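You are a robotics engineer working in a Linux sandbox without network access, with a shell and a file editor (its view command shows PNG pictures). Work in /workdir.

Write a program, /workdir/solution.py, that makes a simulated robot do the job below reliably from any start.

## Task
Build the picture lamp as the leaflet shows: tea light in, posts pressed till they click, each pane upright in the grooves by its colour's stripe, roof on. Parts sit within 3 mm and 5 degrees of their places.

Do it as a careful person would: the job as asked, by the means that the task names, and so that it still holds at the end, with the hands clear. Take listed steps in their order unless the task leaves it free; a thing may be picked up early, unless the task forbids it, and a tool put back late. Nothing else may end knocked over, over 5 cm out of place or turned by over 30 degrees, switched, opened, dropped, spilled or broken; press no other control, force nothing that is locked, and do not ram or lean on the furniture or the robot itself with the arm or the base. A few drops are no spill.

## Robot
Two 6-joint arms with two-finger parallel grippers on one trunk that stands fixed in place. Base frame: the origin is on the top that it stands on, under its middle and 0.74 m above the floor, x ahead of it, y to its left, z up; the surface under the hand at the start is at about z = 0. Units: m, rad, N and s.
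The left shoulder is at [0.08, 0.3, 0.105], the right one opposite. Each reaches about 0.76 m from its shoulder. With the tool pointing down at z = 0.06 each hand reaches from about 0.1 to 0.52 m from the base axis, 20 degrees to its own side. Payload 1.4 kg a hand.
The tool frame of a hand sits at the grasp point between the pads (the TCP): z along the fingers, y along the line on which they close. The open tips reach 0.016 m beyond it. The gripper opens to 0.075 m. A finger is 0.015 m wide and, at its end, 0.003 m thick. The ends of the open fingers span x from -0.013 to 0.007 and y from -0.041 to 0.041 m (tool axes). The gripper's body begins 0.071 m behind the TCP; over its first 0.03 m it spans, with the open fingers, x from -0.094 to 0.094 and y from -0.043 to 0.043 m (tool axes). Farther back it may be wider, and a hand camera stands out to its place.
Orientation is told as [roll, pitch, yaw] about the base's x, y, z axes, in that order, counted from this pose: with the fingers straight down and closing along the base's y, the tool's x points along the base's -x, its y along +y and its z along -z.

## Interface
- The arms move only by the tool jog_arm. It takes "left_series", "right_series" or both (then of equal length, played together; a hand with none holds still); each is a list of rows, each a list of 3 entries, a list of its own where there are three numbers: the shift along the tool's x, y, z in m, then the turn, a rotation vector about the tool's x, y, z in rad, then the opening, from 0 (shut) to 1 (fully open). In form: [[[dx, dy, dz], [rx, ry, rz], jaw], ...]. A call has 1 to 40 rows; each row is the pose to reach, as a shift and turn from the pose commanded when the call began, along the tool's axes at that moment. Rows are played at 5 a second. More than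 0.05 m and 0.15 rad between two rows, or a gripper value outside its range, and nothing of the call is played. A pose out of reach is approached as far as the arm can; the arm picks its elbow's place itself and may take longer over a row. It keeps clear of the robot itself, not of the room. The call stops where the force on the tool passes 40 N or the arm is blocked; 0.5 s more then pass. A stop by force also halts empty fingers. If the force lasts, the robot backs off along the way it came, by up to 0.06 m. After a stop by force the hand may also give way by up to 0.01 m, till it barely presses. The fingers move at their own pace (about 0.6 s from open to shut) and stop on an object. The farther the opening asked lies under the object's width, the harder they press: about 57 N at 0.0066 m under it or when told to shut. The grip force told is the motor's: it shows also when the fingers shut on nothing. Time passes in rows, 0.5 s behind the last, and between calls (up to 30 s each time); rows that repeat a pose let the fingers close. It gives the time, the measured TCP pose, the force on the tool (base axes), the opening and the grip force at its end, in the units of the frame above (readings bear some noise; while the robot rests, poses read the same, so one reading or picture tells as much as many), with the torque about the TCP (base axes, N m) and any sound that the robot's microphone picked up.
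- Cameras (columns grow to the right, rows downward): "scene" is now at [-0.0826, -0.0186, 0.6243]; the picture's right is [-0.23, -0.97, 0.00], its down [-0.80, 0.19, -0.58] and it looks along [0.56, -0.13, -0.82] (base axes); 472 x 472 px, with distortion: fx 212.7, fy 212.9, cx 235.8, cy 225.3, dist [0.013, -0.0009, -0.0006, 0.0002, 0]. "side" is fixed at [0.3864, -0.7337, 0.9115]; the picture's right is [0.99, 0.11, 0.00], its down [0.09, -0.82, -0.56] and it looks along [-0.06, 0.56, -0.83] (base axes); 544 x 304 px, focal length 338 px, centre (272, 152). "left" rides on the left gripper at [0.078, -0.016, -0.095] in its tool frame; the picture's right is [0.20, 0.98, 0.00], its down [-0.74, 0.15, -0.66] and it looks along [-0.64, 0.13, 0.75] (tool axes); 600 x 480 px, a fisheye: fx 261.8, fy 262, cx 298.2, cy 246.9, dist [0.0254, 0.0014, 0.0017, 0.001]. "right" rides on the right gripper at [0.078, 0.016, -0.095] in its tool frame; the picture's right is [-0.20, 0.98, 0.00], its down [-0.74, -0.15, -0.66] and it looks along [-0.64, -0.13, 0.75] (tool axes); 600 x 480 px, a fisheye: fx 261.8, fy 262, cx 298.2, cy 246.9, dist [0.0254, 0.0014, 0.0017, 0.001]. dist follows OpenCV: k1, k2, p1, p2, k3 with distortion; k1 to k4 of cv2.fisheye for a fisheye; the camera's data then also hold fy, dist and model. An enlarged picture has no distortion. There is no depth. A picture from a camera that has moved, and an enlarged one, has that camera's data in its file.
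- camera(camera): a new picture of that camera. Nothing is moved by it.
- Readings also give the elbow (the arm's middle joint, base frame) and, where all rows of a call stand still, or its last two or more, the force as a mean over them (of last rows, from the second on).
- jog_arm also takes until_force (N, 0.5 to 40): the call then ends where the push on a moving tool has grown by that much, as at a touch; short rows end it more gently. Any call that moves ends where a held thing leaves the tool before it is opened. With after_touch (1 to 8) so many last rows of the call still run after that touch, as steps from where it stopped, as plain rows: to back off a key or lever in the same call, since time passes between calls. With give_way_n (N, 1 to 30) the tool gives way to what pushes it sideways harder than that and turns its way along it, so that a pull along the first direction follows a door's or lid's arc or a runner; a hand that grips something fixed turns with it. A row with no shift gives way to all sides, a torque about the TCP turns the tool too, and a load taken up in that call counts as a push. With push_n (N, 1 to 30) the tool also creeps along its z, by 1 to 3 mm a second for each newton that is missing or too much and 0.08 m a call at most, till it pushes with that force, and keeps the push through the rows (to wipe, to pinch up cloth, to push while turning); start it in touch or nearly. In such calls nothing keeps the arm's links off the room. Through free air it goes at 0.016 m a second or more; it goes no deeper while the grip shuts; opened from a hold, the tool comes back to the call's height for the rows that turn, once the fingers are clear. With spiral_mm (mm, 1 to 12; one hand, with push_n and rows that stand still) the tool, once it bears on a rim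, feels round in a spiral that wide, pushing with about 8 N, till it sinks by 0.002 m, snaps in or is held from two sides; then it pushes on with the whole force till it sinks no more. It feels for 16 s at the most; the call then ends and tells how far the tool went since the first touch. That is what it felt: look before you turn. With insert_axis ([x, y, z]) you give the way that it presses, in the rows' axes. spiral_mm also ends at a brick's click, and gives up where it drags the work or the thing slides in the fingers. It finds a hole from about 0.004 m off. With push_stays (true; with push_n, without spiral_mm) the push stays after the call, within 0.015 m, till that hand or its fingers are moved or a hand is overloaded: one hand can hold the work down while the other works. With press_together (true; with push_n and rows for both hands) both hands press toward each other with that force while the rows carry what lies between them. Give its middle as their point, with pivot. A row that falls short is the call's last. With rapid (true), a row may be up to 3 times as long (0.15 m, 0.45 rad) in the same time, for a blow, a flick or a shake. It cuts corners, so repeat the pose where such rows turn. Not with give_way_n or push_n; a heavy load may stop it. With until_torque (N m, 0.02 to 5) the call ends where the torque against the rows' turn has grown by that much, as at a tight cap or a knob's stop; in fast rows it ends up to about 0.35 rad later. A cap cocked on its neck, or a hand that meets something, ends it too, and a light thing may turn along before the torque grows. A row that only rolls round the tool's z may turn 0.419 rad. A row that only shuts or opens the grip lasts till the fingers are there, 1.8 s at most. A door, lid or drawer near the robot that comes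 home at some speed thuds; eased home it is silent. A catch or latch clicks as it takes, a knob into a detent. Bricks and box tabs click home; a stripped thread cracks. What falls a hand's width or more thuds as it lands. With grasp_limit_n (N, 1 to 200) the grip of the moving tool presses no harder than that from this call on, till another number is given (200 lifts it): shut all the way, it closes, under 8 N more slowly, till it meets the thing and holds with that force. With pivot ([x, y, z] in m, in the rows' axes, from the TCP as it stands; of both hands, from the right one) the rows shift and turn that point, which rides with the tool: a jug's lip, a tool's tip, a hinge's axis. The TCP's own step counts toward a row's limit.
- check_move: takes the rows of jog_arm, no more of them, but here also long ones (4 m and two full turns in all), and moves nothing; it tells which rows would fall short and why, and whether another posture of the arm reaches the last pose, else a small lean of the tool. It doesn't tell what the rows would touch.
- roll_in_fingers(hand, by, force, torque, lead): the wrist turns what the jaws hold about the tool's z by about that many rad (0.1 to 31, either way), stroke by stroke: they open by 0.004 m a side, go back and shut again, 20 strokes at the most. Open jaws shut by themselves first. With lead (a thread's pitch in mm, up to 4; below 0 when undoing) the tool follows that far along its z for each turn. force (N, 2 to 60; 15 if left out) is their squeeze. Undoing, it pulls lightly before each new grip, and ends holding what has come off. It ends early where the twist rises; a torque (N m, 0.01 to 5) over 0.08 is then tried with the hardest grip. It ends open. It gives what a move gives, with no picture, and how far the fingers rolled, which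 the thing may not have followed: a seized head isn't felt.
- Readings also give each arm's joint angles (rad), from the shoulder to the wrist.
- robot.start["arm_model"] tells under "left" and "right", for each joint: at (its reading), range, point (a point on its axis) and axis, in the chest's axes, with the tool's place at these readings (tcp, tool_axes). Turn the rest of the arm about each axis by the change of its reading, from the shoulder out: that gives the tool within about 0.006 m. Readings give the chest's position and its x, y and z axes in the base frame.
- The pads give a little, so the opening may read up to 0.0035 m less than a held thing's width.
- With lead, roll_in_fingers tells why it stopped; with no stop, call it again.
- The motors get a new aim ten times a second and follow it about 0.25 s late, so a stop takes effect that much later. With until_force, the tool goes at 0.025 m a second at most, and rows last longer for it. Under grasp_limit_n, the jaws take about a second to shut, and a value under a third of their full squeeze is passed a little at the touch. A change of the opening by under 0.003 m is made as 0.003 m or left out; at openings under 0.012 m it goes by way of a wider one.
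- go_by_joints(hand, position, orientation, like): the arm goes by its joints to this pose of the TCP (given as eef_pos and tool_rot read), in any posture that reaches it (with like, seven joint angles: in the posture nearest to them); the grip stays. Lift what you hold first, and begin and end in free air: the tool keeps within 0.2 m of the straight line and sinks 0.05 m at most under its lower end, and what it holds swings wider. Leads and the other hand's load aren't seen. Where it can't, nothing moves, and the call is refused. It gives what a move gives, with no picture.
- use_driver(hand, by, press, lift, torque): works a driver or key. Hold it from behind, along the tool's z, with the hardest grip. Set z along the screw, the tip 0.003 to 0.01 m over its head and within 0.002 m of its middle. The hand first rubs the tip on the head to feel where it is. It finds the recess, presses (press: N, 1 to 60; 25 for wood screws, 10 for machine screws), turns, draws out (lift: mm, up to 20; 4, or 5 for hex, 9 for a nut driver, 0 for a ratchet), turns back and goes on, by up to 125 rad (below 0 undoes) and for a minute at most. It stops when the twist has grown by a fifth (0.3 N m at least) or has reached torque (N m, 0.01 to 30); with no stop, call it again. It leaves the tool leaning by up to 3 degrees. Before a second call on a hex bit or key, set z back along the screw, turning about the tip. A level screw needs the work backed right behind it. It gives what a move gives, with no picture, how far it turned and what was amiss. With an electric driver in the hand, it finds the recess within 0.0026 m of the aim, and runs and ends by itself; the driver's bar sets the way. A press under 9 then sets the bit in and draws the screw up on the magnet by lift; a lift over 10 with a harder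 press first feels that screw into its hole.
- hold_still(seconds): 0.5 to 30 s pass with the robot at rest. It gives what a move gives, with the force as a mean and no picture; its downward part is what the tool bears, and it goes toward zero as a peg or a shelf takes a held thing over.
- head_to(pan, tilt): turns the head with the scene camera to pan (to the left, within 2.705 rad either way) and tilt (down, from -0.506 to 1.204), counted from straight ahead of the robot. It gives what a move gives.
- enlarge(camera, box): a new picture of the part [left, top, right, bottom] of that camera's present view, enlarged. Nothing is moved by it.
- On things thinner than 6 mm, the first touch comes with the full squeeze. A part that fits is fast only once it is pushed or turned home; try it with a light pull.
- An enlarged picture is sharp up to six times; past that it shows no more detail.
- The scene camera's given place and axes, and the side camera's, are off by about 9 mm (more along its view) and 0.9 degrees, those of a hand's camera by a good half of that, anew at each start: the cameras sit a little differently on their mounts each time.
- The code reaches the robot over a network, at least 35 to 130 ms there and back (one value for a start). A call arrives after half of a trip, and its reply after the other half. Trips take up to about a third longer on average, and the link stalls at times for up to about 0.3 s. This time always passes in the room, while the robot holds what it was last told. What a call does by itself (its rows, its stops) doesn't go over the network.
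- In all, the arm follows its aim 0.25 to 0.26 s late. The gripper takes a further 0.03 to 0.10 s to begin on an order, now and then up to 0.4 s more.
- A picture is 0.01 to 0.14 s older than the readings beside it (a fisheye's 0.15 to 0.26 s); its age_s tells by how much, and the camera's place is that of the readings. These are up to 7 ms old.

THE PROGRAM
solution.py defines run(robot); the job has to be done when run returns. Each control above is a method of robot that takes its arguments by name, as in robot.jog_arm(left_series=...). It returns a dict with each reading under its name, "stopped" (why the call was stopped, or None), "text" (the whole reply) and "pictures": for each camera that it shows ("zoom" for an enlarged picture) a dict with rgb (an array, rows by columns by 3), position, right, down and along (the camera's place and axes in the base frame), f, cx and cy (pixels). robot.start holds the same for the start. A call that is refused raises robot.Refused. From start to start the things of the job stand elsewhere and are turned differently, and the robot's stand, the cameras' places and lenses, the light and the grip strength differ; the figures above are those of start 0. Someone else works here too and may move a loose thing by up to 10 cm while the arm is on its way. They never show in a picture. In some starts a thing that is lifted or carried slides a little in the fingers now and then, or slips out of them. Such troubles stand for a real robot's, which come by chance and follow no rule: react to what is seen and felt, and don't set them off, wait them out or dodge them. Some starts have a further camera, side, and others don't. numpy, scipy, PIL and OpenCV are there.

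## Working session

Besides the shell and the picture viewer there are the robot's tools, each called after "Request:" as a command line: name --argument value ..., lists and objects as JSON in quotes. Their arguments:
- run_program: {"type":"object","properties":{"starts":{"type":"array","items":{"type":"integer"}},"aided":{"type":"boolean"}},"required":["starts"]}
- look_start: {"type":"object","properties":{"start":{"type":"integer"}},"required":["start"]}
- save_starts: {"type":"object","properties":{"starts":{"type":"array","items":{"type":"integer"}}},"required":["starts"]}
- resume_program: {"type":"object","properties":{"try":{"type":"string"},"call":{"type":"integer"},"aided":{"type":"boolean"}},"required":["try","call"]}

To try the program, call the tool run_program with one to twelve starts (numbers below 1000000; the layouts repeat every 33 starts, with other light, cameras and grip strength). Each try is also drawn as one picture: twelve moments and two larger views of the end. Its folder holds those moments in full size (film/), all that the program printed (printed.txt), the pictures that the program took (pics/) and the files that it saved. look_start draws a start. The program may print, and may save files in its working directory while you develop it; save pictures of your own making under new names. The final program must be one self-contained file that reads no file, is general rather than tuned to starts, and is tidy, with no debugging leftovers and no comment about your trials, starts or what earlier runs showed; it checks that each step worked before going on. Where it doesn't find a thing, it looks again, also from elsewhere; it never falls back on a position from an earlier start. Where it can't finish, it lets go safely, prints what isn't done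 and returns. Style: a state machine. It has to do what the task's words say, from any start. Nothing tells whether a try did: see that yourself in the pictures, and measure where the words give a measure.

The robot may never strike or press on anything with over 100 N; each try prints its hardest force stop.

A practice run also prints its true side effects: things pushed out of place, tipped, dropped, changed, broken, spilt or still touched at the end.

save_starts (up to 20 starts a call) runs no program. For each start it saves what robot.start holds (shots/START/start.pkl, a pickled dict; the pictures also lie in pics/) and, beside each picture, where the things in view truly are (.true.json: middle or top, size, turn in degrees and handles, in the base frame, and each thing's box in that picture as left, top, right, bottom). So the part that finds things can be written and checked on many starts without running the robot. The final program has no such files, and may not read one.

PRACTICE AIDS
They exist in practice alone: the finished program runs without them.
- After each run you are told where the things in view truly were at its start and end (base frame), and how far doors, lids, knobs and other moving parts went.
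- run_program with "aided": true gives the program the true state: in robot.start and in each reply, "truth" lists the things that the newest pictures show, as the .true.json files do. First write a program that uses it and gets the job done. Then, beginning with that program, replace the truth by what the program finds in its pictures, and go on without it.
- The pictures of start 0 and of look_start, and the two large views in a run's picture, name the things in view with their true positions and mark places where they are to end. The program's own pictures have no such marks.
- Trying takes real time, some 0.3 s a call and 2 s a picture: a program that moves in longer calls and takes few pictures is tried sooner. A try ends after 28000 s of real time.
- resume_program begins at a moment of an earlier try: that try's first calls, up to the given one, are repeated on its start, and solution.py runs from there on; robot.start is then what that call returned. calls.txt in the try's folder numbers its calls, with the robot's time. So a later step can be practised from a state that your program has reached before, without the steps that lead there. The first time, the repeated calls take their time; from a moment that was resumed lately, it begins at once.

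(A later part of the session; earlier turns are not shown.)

```bash
cd /workdir && cat src/f_room.py src/g_arm.py src/h_world.py
```

```text
# ---------------------------------------------------------------- keeping clear
# The moving arm is a set of balls, rows of x, y, z and radius. All else is a set of rounded boxes.

TRUNK = [(pose([0, 0, 0.05]), np.array([0.02, 0.02, 0.03]), 0.035),
         (pose([-0.1, 0, 0.33], ry(-0.3)), np.array([0.0, 0.0, 0.33]), 0.05),
         *((pose(SHOULDER[side] * [1, 1, 0.5]), np.array([0.01, 0.01, 0.05]), 0.045) for side in SIDES)]


@functools.cache
def hand_balls(side, opening):
    """The hand in the tool frame, with the jaws so many mm open."""
    rows = []
    for z in (15, 9, 2, -6, -16, -28, -42):
        x0, x1, inner, outer = (np.interp(z, FINGER[:, 0], column) for column in FINGER.T[1:])
        radius = (outer - inner) / 2
        for x in np.linspace(x0 + radius, x1 - radius, max(2, int((x1 - x0) / (radius + 5)))):
            rows += [(x, sign * (opening / 2 + inner + radius), z, radius) for sign in (-1, 1)]
    rows += [(x, y, -76, 18) for x in (-76, -54, -32, -10) for y in (-32, 0, 32)]
    rows += [(-44, 0, z, 36) for z in (-100, -130)]
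    aside = -18 if side == "left" else 18
    return np.array(rows + [(88, aside, -107, 21), (55, aside / 2, -115, 12), (25, 0, -120, 14)]) * MM


def load_balls(shape, T):
    """Points along the edges of a part's boxes."""
    rows = [apply(T @ middle, corners(-half, half) * shrink) for middle, half in shape.blocks
            for shrink in (1, [0, 1, 1], [1, 0, 1], [1, 1, 0])]
    points = np.unique(np.vstack(rows).round(5), axis=0)
    return np.column_stack([points, np.zeros(len(points))])


def arm_balls(side, q, hand):
    shoulder, elbow, wrist, tool = links(side, q)
    upper = shoulder + np.outer([0.55, 0.8, 1], elbow - shoulder)
    fore = elbow + np.outer([0.25, 0.5, 0.75, 1], wrist[:3, 3] - elbow)
    points = np.vstack([apply(tool, hand[:, :3]), upper, fore, apply(wrist, [[0, 0, WRIST], [-0.045, 0, WRIST]])])
    return np.column_stack([points, np.append(hand[:, 3], [0.04, 0.04, 0.055, 0.04, 0.04, 0.04, 0.045, 0.04, 0.04])])


class Room:
    """The table, the robot's trunk, some bodies and some balls."""

    def __init__(self, bodies, balls=()):
        boxes = [(T @ middle, half, 0.0) for shape, T in bodies for middle, half in shape.blocks]
        boxes += TRUNK + [(pose(ball[:3]), np.zeros(3), ball[3]) for ball in balls]
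        self.middle, self.axes = (np.array([T[:3, part] for T, _, _ in boxes]) for part in (3, slice(3)))
        self.half, self.radius = (np.array([box[k] for box in boxes]) for k in (1, 2))

    def clearance(self, balls):
        beyond = np.abs((balls[None, :, :3] - self.middle[:, None]) @ self.axes) - self.half[:, None]
        distance = norm(np.maximum(beyond, 0)) + np.minimum(beyond.max(2), 0) - self.radius[:, None]
        return (np.minimum(distance.min(0), balls[:, 2]) - balls[:, 3]).min()

    def spare(self, side, q, hand):
        """The room to spare round an arm, also between its hand and its own upper arm."""
        shoulder, elbow, _, tool = links(side, q)
        points, axis = apply(tool, hand[:, :3]) - shoulder, unit(elbow - shoulder)
        along = np.clip(points @ axis, 0, UPPER_ARM)
        apart = norm(points - np.outer(along, axis)) - hand[:, 3] - np.interp(along, [0.01, 0.05], [0.048, 0.038])
        return min(apart.min(), self.clearance(arm_balls(side, q, hand)))


def find_way(side, start, goal, room, hand, margin=0.035):
    """Joint angles that lead from start to goal with room to spare, or None.

    Close to either end, no more room is asked for than there is at that end.
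    """
    def free(q):
        return room.spare(side, q, hand) > min(margin, *(there + 0.04 * norm(q - end) for end, there in ends))

    def joined(a, b):
        return all(free(a + (b - a) * t) for t in np.linspace(0, 1, int(norm(b - a) / 0.04) + 2)[:0:-1])

    def climb(tree, index):
        return [] if index is None else climb(tree, tree[index][1]) + [tree[index][0]]

    ends = [(q, room.spare(side, q, hand) - 0.002) for q in (start, goal)]
    if joined(start, goal):
        return [start, goal]
    rng, trees, way = np.random.default_rng(0), [[(start, None)], [(goal, None)]], None
    for attempt in range(1500):
        grown, other = trees[attempt % 2], trees[1 - attempt % 2]
        aim = start + (goal - start) * rng.random() + rng.normal(size=6) * (0.25 + attempt / 500)
        aim = np.clip(aim, JOINT_LOW + 0.1, JOINT_HIGH - 0.1)
        parent = int(np.argmin([norm(q - aim) for q, _ in grown]))
        q = grown[parent][0] + unit(aim - grown[parent][0]) * min(0.4, norm(aim - grown[parent][0]))
        if joined(grown[parent][0], q):
            grown.append((q, parent))
            meet = int(np.argmin([norm(node - q) for node, _ in other]))
            if joined(q, other[meet][0]):
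                way = (climb(grown, len(grown) - 1) + climb(other, meet)[::-1])[::-1 if attempt % 2 else 1]
                break
    if way is None:
        return None
    for _ in range(12):
        way = way[:1] + [q for a, b in itertools.pairwise(way) for q in ([(a + b) / 2, b] if norm(b - a) > 0.5 else [b])]
        first, last = sorted(rng.choice(len(way), 2, replace=False))
        if joined(way[first], way[last]):
            way = way[:first + 1] + way[last:]
    return way
# ---------------------------------------------------------------- the arms

STROKE = 0.075
STIFFNESS = np.array([200, 200, 170, 38, 25, 15])


class Setback(Exception):
    """A step did not work out."""


class Lost(Setback):
    """A thing is not where it was."""

    def __init__(self, group):
        super().__init__(f"the {group.name} is not seen")
        self.group = group


class Arm:
    """One arm. Poses here are true ones; errors holds how far the readings are off.

    errors: six joint offsets, then a shift and a turn of the tool that hold only near its present posture.
    """

    def __init__(self, robot, side):
        self.robot, self.side = robot, side
        self.note(robot.start)
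        wide = robot.start["pictures"].get(side) or robot.camera(camera=side)["pictures"][side]
        self.lens, self.white = Lens(wide), table_colour(wide["rgb"])
        self.mount = self.given_mount = inv(self.reading) @ self.lens.T
        self.errors, self.jaw, self.load, self.command = np.zeros(12), STROKE, None, self.reading

    def note(self, reply):
        turn = Rotation.from_euler("xyz", reply[f"{self.side}_tool_rot"]).as_matrix()
        self.reading = pose(reply[f"{self.side}_eef_pos"], turn @ DOWN)
        self.opening, self.force = reply[f"{self.side}_opening"], np.array(reply[f"{self.side}_force"])
        self.torque = np.array(reply[f"{self.side}_wrist_torque"])
        return reply

    def true_pose(self, reading, errors):
        T = forward(self.side, joints(self.side, reading) + errors[:6])
        return twist(errors[6:], T[:3, 3]) @ T

    @property
    def tool(self):
        return self.true_pose(self.reading, self.errors)

    @property
    def aim(self):
        return self.true_pose(self.command, self.errors)

    @property
    def held(self):
        """The load as a body."""
        return self.load[0], self.tool @ self.load[1]

    @property
    def camera(self):
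        return self.tool @ self.mount

    @property
    def posture(self):
        return joints(self.side, self.tool)

    def reading_at(self, T):
        T = pose(T[:3, 3] - self.errors[6:9], rot(-self.errors[9:]) @ T[:3, :3])
        q = joints(self.side, T) - self.errors[:6]
        return forward(self.side, np.clip(q, JOINT_LOW + 0.005, JOINT_HIGH - 0.005))

    def hand_bodies(self):
        fingers = [(shape, pose([0, sign * self.opening / 2, 0])) for sign, shape in FINGERS.items()]
        return [(shape, self.tool @ T) for shape, T in fingers + [(PALM, np.eye(4))]]

    def balls(self):
        hand = hand_balls(self.side, round(max(self.jaw, self.opening) / MM))
        return hand if self.load is None else np.vstack([hand, load_balls(*self.load)])

    def play(self, poses, touching=False, **options):
        """Moves through the poses, one to a row, and gives the last reply.

        In free air, part of the distance by which the hand trails its last command is made up for.
        """
        if not touching:
            self.command = twist(0.6 * gap(self.command, self.reading), self.command[:3, 3]) @ self.command
        for first in range(0, len(poses), 40):
            aims = [self.reading_at(T) for T in poses[first:first + 40]]
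            rows = [[D[:3, 3].tolist(), rotvec(D[:3, :3]).tolist(), float(self.jaw / STROKE)]
                    for D in (inv(self.command) @ aim for aim in aims)]
            reply = self.note(self.robot.jog_arm(**{f"{self.side}_series": rows}, **options))
            if reply["stopped"] or any("out of reach" in key for key in reply):
                self.command = self.reading
                break
            self.command = aims[-1]
        return reply

    def follow(self, poses, speed=0.04, rest=2, **options):
        """Moves along closely spaced poses, by so many metres a row at most, starting and ending gently."""
        steps = [gap(A, B) for A, B in itertools.pairwise(poses)]
        way = np.cumsum([0] + [max(norm(step[:3]), norm(step[3:]) * 0.3, 1e-9) for step in steps])
        marks, stride = [0.0], 0.0
        while marks[-1] < way[-1]:
            stride = min(speed, stride + 0.012, max(0.55 * (way[-1] - marks[-1]), 0.004))
            marks.append(min(marks[-1] + stride, way[-1]))
        rows = []
        for at in np.interp(marks[1:], way, np.arange(len(way))):
            k = min(int(at), len(steps) - 1)
            rows.append(twist(steps[k] * (at - k), poses[k][:3, 3]) @ poses[k])
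        return self.play(rows + rows[-1:] * rest, **options)

    def go(self, *poses, **options):
        """Moves in straight lines through free air."""
        self.check(self.follow([self.tool, *poses], **options), poses[-1])

    def travel(self, goal, room):
        """Moves to some joint angles by a way that keeps clear of the room."""
        way = find_way(self.side, self.posture, goal, room, self.balls())
        if way is None:
            raise Setback(f"there is no free way for the {self.side} arm")
        self.sweep(way)

    def sweep(self, way):
        """Moves through some joint angles."""
        angles = [a + (b - a) * t for a, b in itertools.pairwise(way)
                  for t in np.linspace(0, 1, int(norm(b - a) / 0.05) + 2)[1:]]
        self.go(*(forward(self.side, q) for q in angles))

    def check(self, reply, goal):
        if reply["stopped"] or norm(self.tool[:3, 3] - goal[:3, 3]) > 0.015:
            raise Setback(f"the {self.side} arm fell short: {reply['stopped'] or 'out of reach'}")

    def press(self, poses):
        """Moves through the poses while touching something."""
        if self.play(poses, touching=True)["stopped"]:
            raise Setback(f"the {self.side} hand has met too much resistance")

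    def push(self, point, force, more):
        """Bends the soft joints so that the hand presses straight down at a point, by more than the present force."""
        down = np.append(-UP, np.cross(point - self.tool[:3, 3], -UP))
        wrench = down * more + 0.5 * (down * force + np.append(self.force, self.torque))
        q = joints(self.side, self.aim)
        T = forward(self.side, q)
        J = np.stack([gap(T, forward(self.side, q + step)) for step in np.eye(6) * 1e-6], 1) / 1e-6
        bend = J.T @ wrench / STIFFNESS
        return self.play([forward(self.side, q + bend * share) for share in (0.5, 1, 1)], touching=True)

    def set_jaw(self, opening, **options):
        self.jaw = opening
        return self.play([self.aim], touching=True, **options)

    def picture(self, points=None):
        """A wide picture, or one enlarged round some points."""
        if points is None:
            data = self.robot.camera(camera=self.side)["pictures"][self.side]
        else:
            data = enlarged(self.robot, self.side, self.lens, apply(inv(self.camera), points))
        picture = Picture(data, self.white)
        self.reading = picture.T @ inv(self.given_mount)
        return picture

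    def calibrate(self):
        """Finds the camera's true place on the hand from the sight of the open fingers."""
        spot = corners([-0.025, -0.052, -0.03], [0.015, 0.052, 0.024])
        picture = self.picture(apply(self.tool, spot))
        fingers = [(shape, pose([0, sign * self.opening / 2, 0])) for sign, shape in FINGERS.items()]
        camera = self.given_mount
        slides = grid(0.012, 0.001, camera[:3, :3], np.arange(-12, 13, 3) * MM)
        guess = slides[Pattern(fingers, camera[:3, 3], margin=1.2 * MM).scores(picture, camera, slides).argmax()]
        fit = Fit([picture], camera, [(shape, guess @ T) for shape, T in fingers], [0.005] * 3 + [0.002] * 3,
                  centre=camera[:3, 3])
        if fit.support > 0.6:
            self.mount = inv(fit.motion @ guess) @ camera
        return fit.support > 0.6
# ---------------------------------------------------------------- what is known

class Group:
    """A thing that stands on the table, with the parts that it holds, each as shape and pose in its frame."""

    def __init__(self, name, shape, T=None, parts=()):
        self.name, self.shape, self.T, self.parts = name, shape, T, dict(parts)

    def bodies(self, without=None):
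        return [(self.shape, self.T)] + [(shape, self.T @ T) for name, (shape, T) in self.parts.items()
                                         if name != without]

    def split(self):
        """The bodies that are rigid with the group, and those that have play in it."""
        firm = [shape is self.shape or (shape is POST and self.shape is not POST_HOLDER) for shape, _ in self.bodies()]
        return tuple([body for body, flag in zip(self.bodies(), firm) if flag == wanted] for wanted in (True, False))


class Belief:
    """A Kalman filter over the errors of both arms and the places of the groups."""

    OFFSETS = np.full(6, 0.03)
    SLOP = np.array([0.002] * 3 + [0.008] * 3)

    def __init__(self, arms, groups):
        self.index = {arm: slice(12 * k, 12 * k + 12) for k, arm in enumerate(arms)}
        self.index.update({group: slice(24 + 3 * k, 27 + 3 * k) for k, group in enumerate(groups)})
        self.P = np.diag(np.concatenate([self.OFFSETS, self.SLOP] * 2 + [[0.012, 0.012, 0.04]] * len(groups)) ** 2)
        self.last = {arm: arm.posture for arm in arms}

    def doubt(self, group, shift, turn):
        """Notes that a group may have moved."""
        part = self.index[group]
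        self.P[part, part] += np.diag([shift, shift, turn]) ** 2

    def unsettle(self, arm):
        """Notes that a load may have bent an arm."""
        part = slice(self.index[arm].start + 6, self.index[arm].stop)
        self.P[part, part] += np.diag(self.SLOP ** 2)

    def age(self, arm):
        """The farther an arm has moved since its last look, the less its local error still holds."""
        keep = np.exp(-norm(arm.posture - self.last[arm]) / 1.5 - 0.01)
        part = slice(self.index[arm].start + 6, self.index[arm].stop)
        self.P[part] *= keep
        self.P[:, part] *= keep
        self.P[part, part] += np.diag(self.SLOP ** 2) * (1 - keep ** 2)
        arm.errors[6:] *= keep
        self.last[arm] = arm.posture

    def update(self, arm, group, seen, centre, information):
        """Takes in that the arm's camera has seen the group at a pose, with that information about the centre."""
        relative, anchor = inv(arm.tool) @ seen, apply(inv(seen), centre)

        def miss(x):
            placed = twist(np.array([*x[12:14], 0, 0, 0, x[14]]), group.T[:3, 3]) @ group.T
            return gap(placed @ pose(anchor),
                       arm.true_pose(arm.reading, arm.errors + x[:12]) @ relative @ pose(anchor))

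        noise = np.linalg.inv(information + np.eye(6)) + np.diag([1e-4] * 3 + [1e-3] * 3) ** 2
        used = np.r_[self.index[arm], self.index[group]]
        x, H = np.zeros(len(self.P)), np.zeros((6, len(self.P)))
        for attempt in range(4):
            now = miss(x[used])
            H[:, used] = np.stack([miss(x[used] + step) - now for step in np.eye(15) * 1e-6], 1) / 1e-6
            if attempt == 0 and now @ np.linalg.solve(H @ self.P @ H.T + noise, now) > 30:
                self.doubt(group, norm(now[:2]), abs(now[5]))
                self.unsettle(arm)
            S, surprise = H @ self.P @ H.T + noise, H @ x - now
            gain = self.P @ H.T @ np.linalg.inv(S)
            x = gain @ surprise
        self.P = self.P - gain @ S @ gain.T
        for thing, part in self.index.items():
            if isinstance(thing, Arm):
                thing.errors = thing.errors + x[part]
            elif thing.T is not None:
                thing.T = twist(np.array([*x[part][:2], 0, 0, 0, x[part][2]]), thing.T[:3, 3]) @ thing.T
        return surprise @ np.linalg.solve(S, surprise)
```

```bash
cd /workdir && cat src/i_plans.py src/j_bench.py
```

```text
# ---------------------------------------------------------------- choosing arm and grasp

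TURNS, TURN_LEFT_OVER = np.radians(np.arange(-48, 49, 8)), np.radians(25)


def grip(tilt, height, along=0.0, yaw=0.0):
    """The tool's pose in a part's frame: from above, tilted by some degrees with the camera on the lower side."""
    return pose(R=rz(np.radians(yaw))) @ pose(np.array([along, 0, height]) * MM, ry(-np.radians(tilt)) @ DOWN)


def backed(T, distance):
    """The tool drawn back from a grasp, halfway between its own axis and straight up."""
    return shifted(T, unit(UP - T[:3, 2]) * distance)


def turned(T, angle):
    return T @ pose(R=rz(angle))


@dataclasses.dataclass(eq=False)
class Kind:
    """How a kind of part is handled; lengths in mm.

    A part goes in tilted, with its lowest corner a little inside the opening. It is wiggled toward that corner
    and then set upright, which finds a tight fit from farther off than its play. The corner is one on the
    camera's side: drawn toward the robot, a soft arm eases off its load, while pushed away it digs in.
    Places in the opening are told as how far aside and how far back they lie.
    """
    grips: list     # tool poses in the part's frame, each with a cost
    turns: int      # in how many ways round it fits alike
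    width: float    # the jaws on it
    opening: float  # the jaws round it
    squeeze: float  # N
    lift: float     # how far it rises to come free
    entry: float    # how far above its seat it meets the lamp
    corner: tuple   # the corner that goes in first
    tilt: float     # rad
    inset: tuple    # where it is lowered
    dip: float      # how deep the corner goes there
    wiggle: list    # the places that it is then sent to, each with how much deeper
    bite: float     # how deep the part is when it is set upright

    def ways(self, T):
        return [turned(T, 2 * np.pi * k / self.turns) for k in range(self.turns)]


LIGHT_KIND = Kind(
    grips=[(grip(tilt, 8 + np.hypot(16, 7.3) * np.cos(np.radians(abs(tilt) - 25)), -1 - tilt / 6), abs(tilt - 10) / 40)
           for tilt in (10, 20, 0, 30, 38, 45, -10, -20)],
    turns=18, width=38, opening=60, squeeze=5, lift=30, entry=RING_TOP - DECK, corner=(0, LIGHT_RADIUS),
    tilt=0.09, inset=(0, -2), dip=1.2, bite=5,
    wiggle=[(0, 0, 0), (0, 1.5, 0), (2, 2, 0.5), (-2, 2, 1), (1.5, 2, 1.5), (-1.5, 2, 2), (0, 1.5, 2.5)])
POST_KIND = Kind(
    grips=[(grip(tilt, 94), abs(tilt - 25) / 40 + (tilt > 45)) for tilt in (10, 20, 30, 37, 44, 51, 58)],
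    turns=4, width=16, opening=36, squeeze=200, lift=40, entry=PEG, corner=(5, 5),
    tilt=0.28, inset=(-2, -3), dip=1.5, bite=6,
    wiggle=[(1, -3, 0), (5, -2, 0), (5, 0, 0), (2.5, 1.5, 0.3), (1.5, 3, 1), (5, 1, 1), (1.5, 3, 2), (2.5, 1.5, 2.5)])
PANE_KIND = Kind(
    grips=[(grip(tilt, height, along), abs(tilt - 30) / 50 + abs(height - 80) / 80 + abs(along) / 60)
           for tilt, height, along in [(10, 80, -10), (20, 80, 0), (30, 80, 0), (40, 80, 0), (50, 88, 0), (58, 91, 0),
                                       (20, 64, 0), (30, 64, 0), (40, 64, 0), (20, 50, 0), (45, 89, -18),
                                       (55, 90, -18), (0, 64, 18), (-15, 64, 18)]],
    turns=2, width=PANE_THICK, opening=22, squeeze=200, lift=30, entry=POST_LENGTH - PEG, corner=(0, PANE_HALF),
    tilt=0.09, inset=(0, -1.5), dip=3.5, bite=14, wiggle=[(0, 0, 0), (0, 1, 0.5), (0, 1, 1.5)])
ROOF_KIND = Kind(
    grips=[(grip(tilt, 54, -2, yaw), abs(tilt - 30) / 40 + abs(yaw) / 200)
           for tilt in (10, 20, 30, 40, 50) for yaw in (0, -22, 22, 45)],
    turns=4, width=2 * KNOB_RADIUS, opening=44, squeeze=200, lift=30, entry=ROOF_SEAT, corner=(0, 61),
    tilt=0, inset=(0, 0), dip=2, bite=ROOF_SEAT, wiggle=[(0, 0, 1)])


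@dataclasses.dataclass(eq=False)
class Step:
    """A part that the lamp needs: its seat in the lamp's frame, and the group that has it."""
    name: str
    kind: Kind
    shape: Shape
    seat: np.ndarray
    source: Group

    def stock(self):
        """The parts that would do, by name, with their poses in the source's frame."""
        if self.source.T is None:
            return {}
        if self.source.shape is self.shape:
            return {None: np.eye(4)}
        return {name: T for name, (shape, T) in self.source.parts.items() if shape is self.shape}


@dataclasses.dataclass(eq=False)
class Plan:
    """Which arm takes which part with which grip; turn and seat are the ways round that it is taken and set."""
    cost: float
    step: Step = None
    arm: Arm = None
    name: object = None
    turn: np.ndarray = None
    grip: np.ndarray = None
    seat: np.ndarray = None
    mirror: float = 1.0

    def point(self, place):
        """A place in the opening, in the seat's frame."""
        return np.array([-place[1], self.mirror * place[0], 0.0]) * MM

    @property
    def corner(self):
        return self.point(self.step.kind.corner)

    def poised(self, height, place=(0, 0), tilt=0.0):
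        """The part's pose in the lamp's frame, with its leading corner so high over a place."""
        return self.seat @ pose(self.corner + self.point(place) + UP * height * MM,
                                rot(np.cross(UP, unit(self.corner)) * tilt)) @ pose(-self.corner)


def stance_cost(side, poses, room, hand):
    """How awkward some tool poses are: zero with the joints and the hand well clear, infinite if impossible."""
    angles = [joints(side, T) for T in poses]
    spare = min(slack(q) for q in angles)
    if spare < 0.02:
        return np.inf
    clear = min(room.spare(side, q, hand) for q in angles)
    if clear < 1 * MM:
        return np.inf
    twisted, stretched = 0.2 * angles[0][4] ** 2 + 0.05 * angles[0][5] ** 2, max(0, 1.0 - angles[0][2])
    return 2 * max(0, 1 - spare / 0.2) ** 2 + 2 * max(0, 1 - clear / 0.008) ** 2 + twisted + stretched


def pick_cost(kind, side, tool, room):
    poses = [tool, shifted(tool, UP * kind.lift * MM / 2), eased(side, backed(tool, 0.06), 0.2)]
    return stance_cost(side, poses, room, hand_balls(side, kind.opening))


def place_cost(plan, lamp, room):
    kind, side = plan.step.kind, plan.arm.side
    poses = [lamp @ plan.poised(height, kind.inset, tilt) @ plan.grip
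             for height, tilt in ((0, 0), (kind.entry - kind.bite, kind.tilt), (kind.entry + 10, kind.tilt))]
    return stance_cost(side, poses + [backed(poses[0], 0.04)], room, hand_balls(side, kind.opening))


def cheapest(plans):
    return min(plans, key=lambda plan: plan.cost, default=Plan(np.inf))


class Planner:
    """Weighs the ways to do the steps, for the bench as it stands; failures counts what has gone wrong before."""

    def __init__(self, bench, failures):
        self.bench, self.failures = bench, failures
        self.rooms = {arm: bench.room(arm) for arm in bench.arms}
        self.pick = functools.cache(self.pick)

    def choices(self, step, grips):
        """The arms and grips for a step, the cheapest first."""
        return sorted((Plan(cost + 0.3 * (arm is not self.bench.out) + self.failures[step.name, arm, id(G)]
                            + 0.3 * self.failures[step.name, arm], step, arm, grip=G)
                       for arm in self.bench.arms for G, cost in grips), key=lambda plan: plan.cost)

    def room(self, arm, lamp, present=()):
        """The room with the lamp at some pose, and the parts of some steps counted as in it."""
        group = self.bench.lamp
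        parts = [(group.shape, np.eye(4)), *group.parts.values(), *((step.shape, step.seat) for step in present)]
        return self.bench.room(arm, group, [(shape, lamp @ T) for shape, T in parts])

    def pick(self, step, arm, grip_bytes):
        """The best way to take a part for a step with some grip."""
        kind, G = step.kind, np.frombuffer(grip_bytes).reshape(4, 4)
        return cheapest(Plan(pick_cost(kind, arm.side, step.source.T @ T @ turn @ G, self.rooms[arm]), name=name, turn=turn)
                        for name, T in step.stock().items() for turn in kind.ways(np.eye(4)))

    def plan(self, step, lamp, present=()):
        """The best plan for a step, with the lamp at some pose."""
        kind, best = step.kind, Plan(np.inf)
        rooms = {arm: self.room(arm, lamp, present) for arm in self.bench.arms}
        for plan in self.choices(step, kind.grips):
            if plan.cost < best.cost:
                pick = self.pick(step, plan.arm, plan.grip.tobytes())
                for seat in kind.ways(step.seat) if plan.cost + pick.cost < best.cost else ():
                    mirror = np.copysign(1, apply(inv(lamp @ seat), SHOULDER[plan.arm.side])[1])
                    option = dataclasses.replace(plan, name=pick.name, turn=pick.turn, seat=seat, mirror=mirror)
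                    option.cost += pick.cost + place_cost(option, lamp, rooms[plan.arm])
                    best = cheapest([best, option])
        return best

    def turning(self, posts, start, end):
        """How to take hold of a post to turn the lamp between two angles, counted from how it stands."""
        bench, best = self.bench, Plan(np.inf)
        around = Room(bench.bodies(bench.lamp) + bench.others)
        for angle in np.linspace(start, end, 12)[1:]:
            rim = apply(turned(bench.lamp.T, angle), square(70, DECK / 2))
            if around.clearance(np.column_stack([rim, np.zeros(4)])) < 4 * MM:
                return best
        stances = [turned(bench.lamp.T, angle) for angle in np.linspace(start, end, 4)]
        rooms = {arm: [self.room(arm, T) for T in stances] for arm in bench.arms}
        for plan in (plan for step in posts for plan in self.choices(step, POST_KIND.grips[1:5])):
            for seat in POST_KIND.ways(plan.step.seat):
                worst = 0.0
                for T, room in zip(stances, rooms[plan.arm]):
                    if plan.cost + worst < best.cost:
                        worst = max(worst, pick_cost(POST_KIND, plan.arm.side, T @ seat @ plan.grip, room))
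                best = cheapest([best, dataclasses.replace(plan, cost=plan.cost + worst, seat=seat)])
        return best

    def arrange(self, posts, pairs, now):
        """By how much to turn the lamp now, and which panes to set then.

        The wrist cannot hold a pane upright that faces the arm squarely. So one facing pair of panes may go in
        with the lamp turned any way, and the other pair with the lamp back near the way it stood.
        now: how far the lamp is turned from that way.
        """
        lamp, pairs = self.bench.lamp.T, sorted(pairs, key=len)
        panes = pairs[0] + pairs[1]

        @functools.cache
        def cost(pair, turn):
            return sum(self.plan(step, turned(lamp, turn - now), panes).cost for step in pairs[pair])

        @functools.cache
        def effort(start, end):
            return 0 if start == end else 2 + abs(end - start) + self.turning(posts, start - now, end - now).cost

        if cost(0, now) + cost(1, now) < 1.6 * len(panes) and abs(now) < TURN_LEFT_OVER:
            return 0.0, panes
        turns = [now, *TURNS] if len(pairs[1]) == 2 else [now]
        options = sorted((cost(pair, first) + cost(1 - pair, last) + 2 * (first != now) + 2 * (last != first),
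                          pair, first, last)
                         for pair in ((0, 1) if len(pairs[0]) == 2 else (0,))
                         for first in (turns if pairs[0] else [now]) for last in turns if abs(last) < TURN_LEFT_OVER)
        best = np.inf, 0.0, panes
        for least, pair, first, last in options:
            if least < best[0]:
                total = cost(pair, first) + cost(1 - pair, last) + effort(now, first) + effort(first, last)
                if total < best[0]:
                    best = (total, first - now, pairs[pair]) if pairs[pair] else (total, last - now, pairs[1])
        return best[1:]
# ---------------------------------------------------------------- the bench

PARK = np.array([0, -0.6, 1.6, 0.6, 0, 0])


class Bench:
    """The arms and the things on the table, and the looks that keep track of them."""

    def __init__(self, robot):
        self.robot, self.arms, self.out = robot, [Arm(robot, side) for side in SIDES], None
        self.lamp, self.light, self.roof = Group("base", None), Group("tea light", TEA_LIGHT), Group("roof", ROOF)
        self.posts, self.panes = Group("post holder", POST_HOLDER), Group("pane holder", PANE_HOLDER)
        self.groups, self.others = [self.lamp, self.light, self.posts, self.panes, self.roof], []
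        self.belief = Belief(self.arms, self.groups)

    def bodies(self, without=None):
        return [body for group in self.groups if group is not without and group.T is not None
                for body in group.bodies()]

    def room(self, arm, without=None, extra=()):
        """What an arm has to keep clear of while the other one is parked."""
        side = SIDES[1 - SIDES.index(arm.side)]
        return Room([*self.bodies(without), *self.others, *extra], arm_balls(side, PARK, hand_balls(side, 75)[-17:]))

    def bring(self, arm, T):
        """Takes an arm's tool to a pose, once the other arm is out of the way."""
        if self.out is not arm:
            self.park()
        self.out = arm
        arm.travel(joints(arm.side, eased(arm.side, T)), self.room(arm))

    def park(self):
        if self.out is not None:
            self.out.travel(PARK, self.room(self.out))
        self.out = None

    def observe(self, arm, group, *spots, radius=0.0):
        """Measures a group with an arm's camera, and seeks it farther off where it is not as expected.

        spots: sets of points to be looked at closely. Gives the pictures.
        """
        self.belief.age(arm)
        wide = arm.picture()
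        screens = arm.hand_bodies() + ([arm.held] if arm.load else []) + self.bodies(group)
        closer = None
        for reach in (reach for reach in (0.0, 0.012, 0.04, 0.13) if reach >= radius):
            motion = np.eye(4)
            if reach:
                turns = (0,) if group is self.light else np.linspace(-1, 1, 5) * min(reach * 3.5, 0.3)
                motion, _ = sweep(wide, arm.camera, group.bodies(), group.T[:3, 3], reach, max(reach / 20, 0.002),
                                  turns, screens)
                motion = Fit([wide], arm.camera, [(shape, motion @ T) for shape, T in group.bodies()],
                             [0.012] * 3 + [0.05] * 3, screens, COARSE).motion @ motion
            closer = closer or [arm.picture(apply(motion if reach > 0.02 else np.eye(4), spot)) for spot in spots]
            firm, loose = ([(shape, motion @ T) for shape, T in bodies] for bodies in group.split())
            fit = Fit([wide, *closer], arm.camera, firm, [0.004] * 3 + [0.025] * 3, screens + loose)
            if fit.support > 0.55:
                self.belief.update(arm, group, fit.motion @ motion @ group.T, fit.centre, fit.information)
                return [wide, *closer]
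        raise Lost(group)

    def measure_part(self, arm, pictures, group, name, spread, reaches=FINE):
        """Measures one part within its group; gives its pose in the group's frame and the fit's support."""
        shape, T = group.parts[name][0], group.T @ group.parts[name][1]
        fit = Fit(pictures, arm.camera, [(shape, T)], spread,
                  arm.hand_bodies() + group.bodies(name) + self.bodies(group), reaches, T[:3, :3], T[:3, 3])
        return inv(group.T) @ fit.motion @ T, fit.support

    def measure_load(self, arm, pictures):
        """Measures how the part sits in the fingers, in which it may have swung or slid.

        One camera tells little of its distance, so the height at which it was grasped is trusted.
        """
        shape, tool, screens = arm.load[0], arm.tool, arm.hand_bodies() + self.bodies()
        T = tool @ arm.grasped
        slips = np.array(list(itertools.product(np.linspace(-0.015, 0.015, 31), np.linspace(-0.25, 0.25, 101))))
        motions = np.array([twist(np.append(T[:3, 2] * slide, tool[:3, 1] * swing), tool[:3, 3])
                            for slide, swing in slips])
        pattern = Pattern([(shape, T)], arm.camera[:3, 3], screens, 1.2 * MM, 700)
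        scores = np.mean([pattern.scores(picture, arm.camera, motions) for picture in pictures], 0)
        best = (scores - norm(slips * [1.5, 0.6]) - 0.05 * (np.abs(slips[:, 0]) > 0.1 * MM)).argmax()
        T = motions[best] @ T
        fit = Fit(pictures, arm.camera, [(shape, T)], [0.00015, 0.0003, 0.00007, 0.005, 0.003, 0.005], screens,
                  (2.5, 1.5, 1, 0.6, 0.4), T[:3, :3], tool[:3, 3])
        if fit.support < 0.45:
            raise Setback("the part is not seen in the fingers")
        arm.load = shape, inv(tool) @ fit.motion @ T
```

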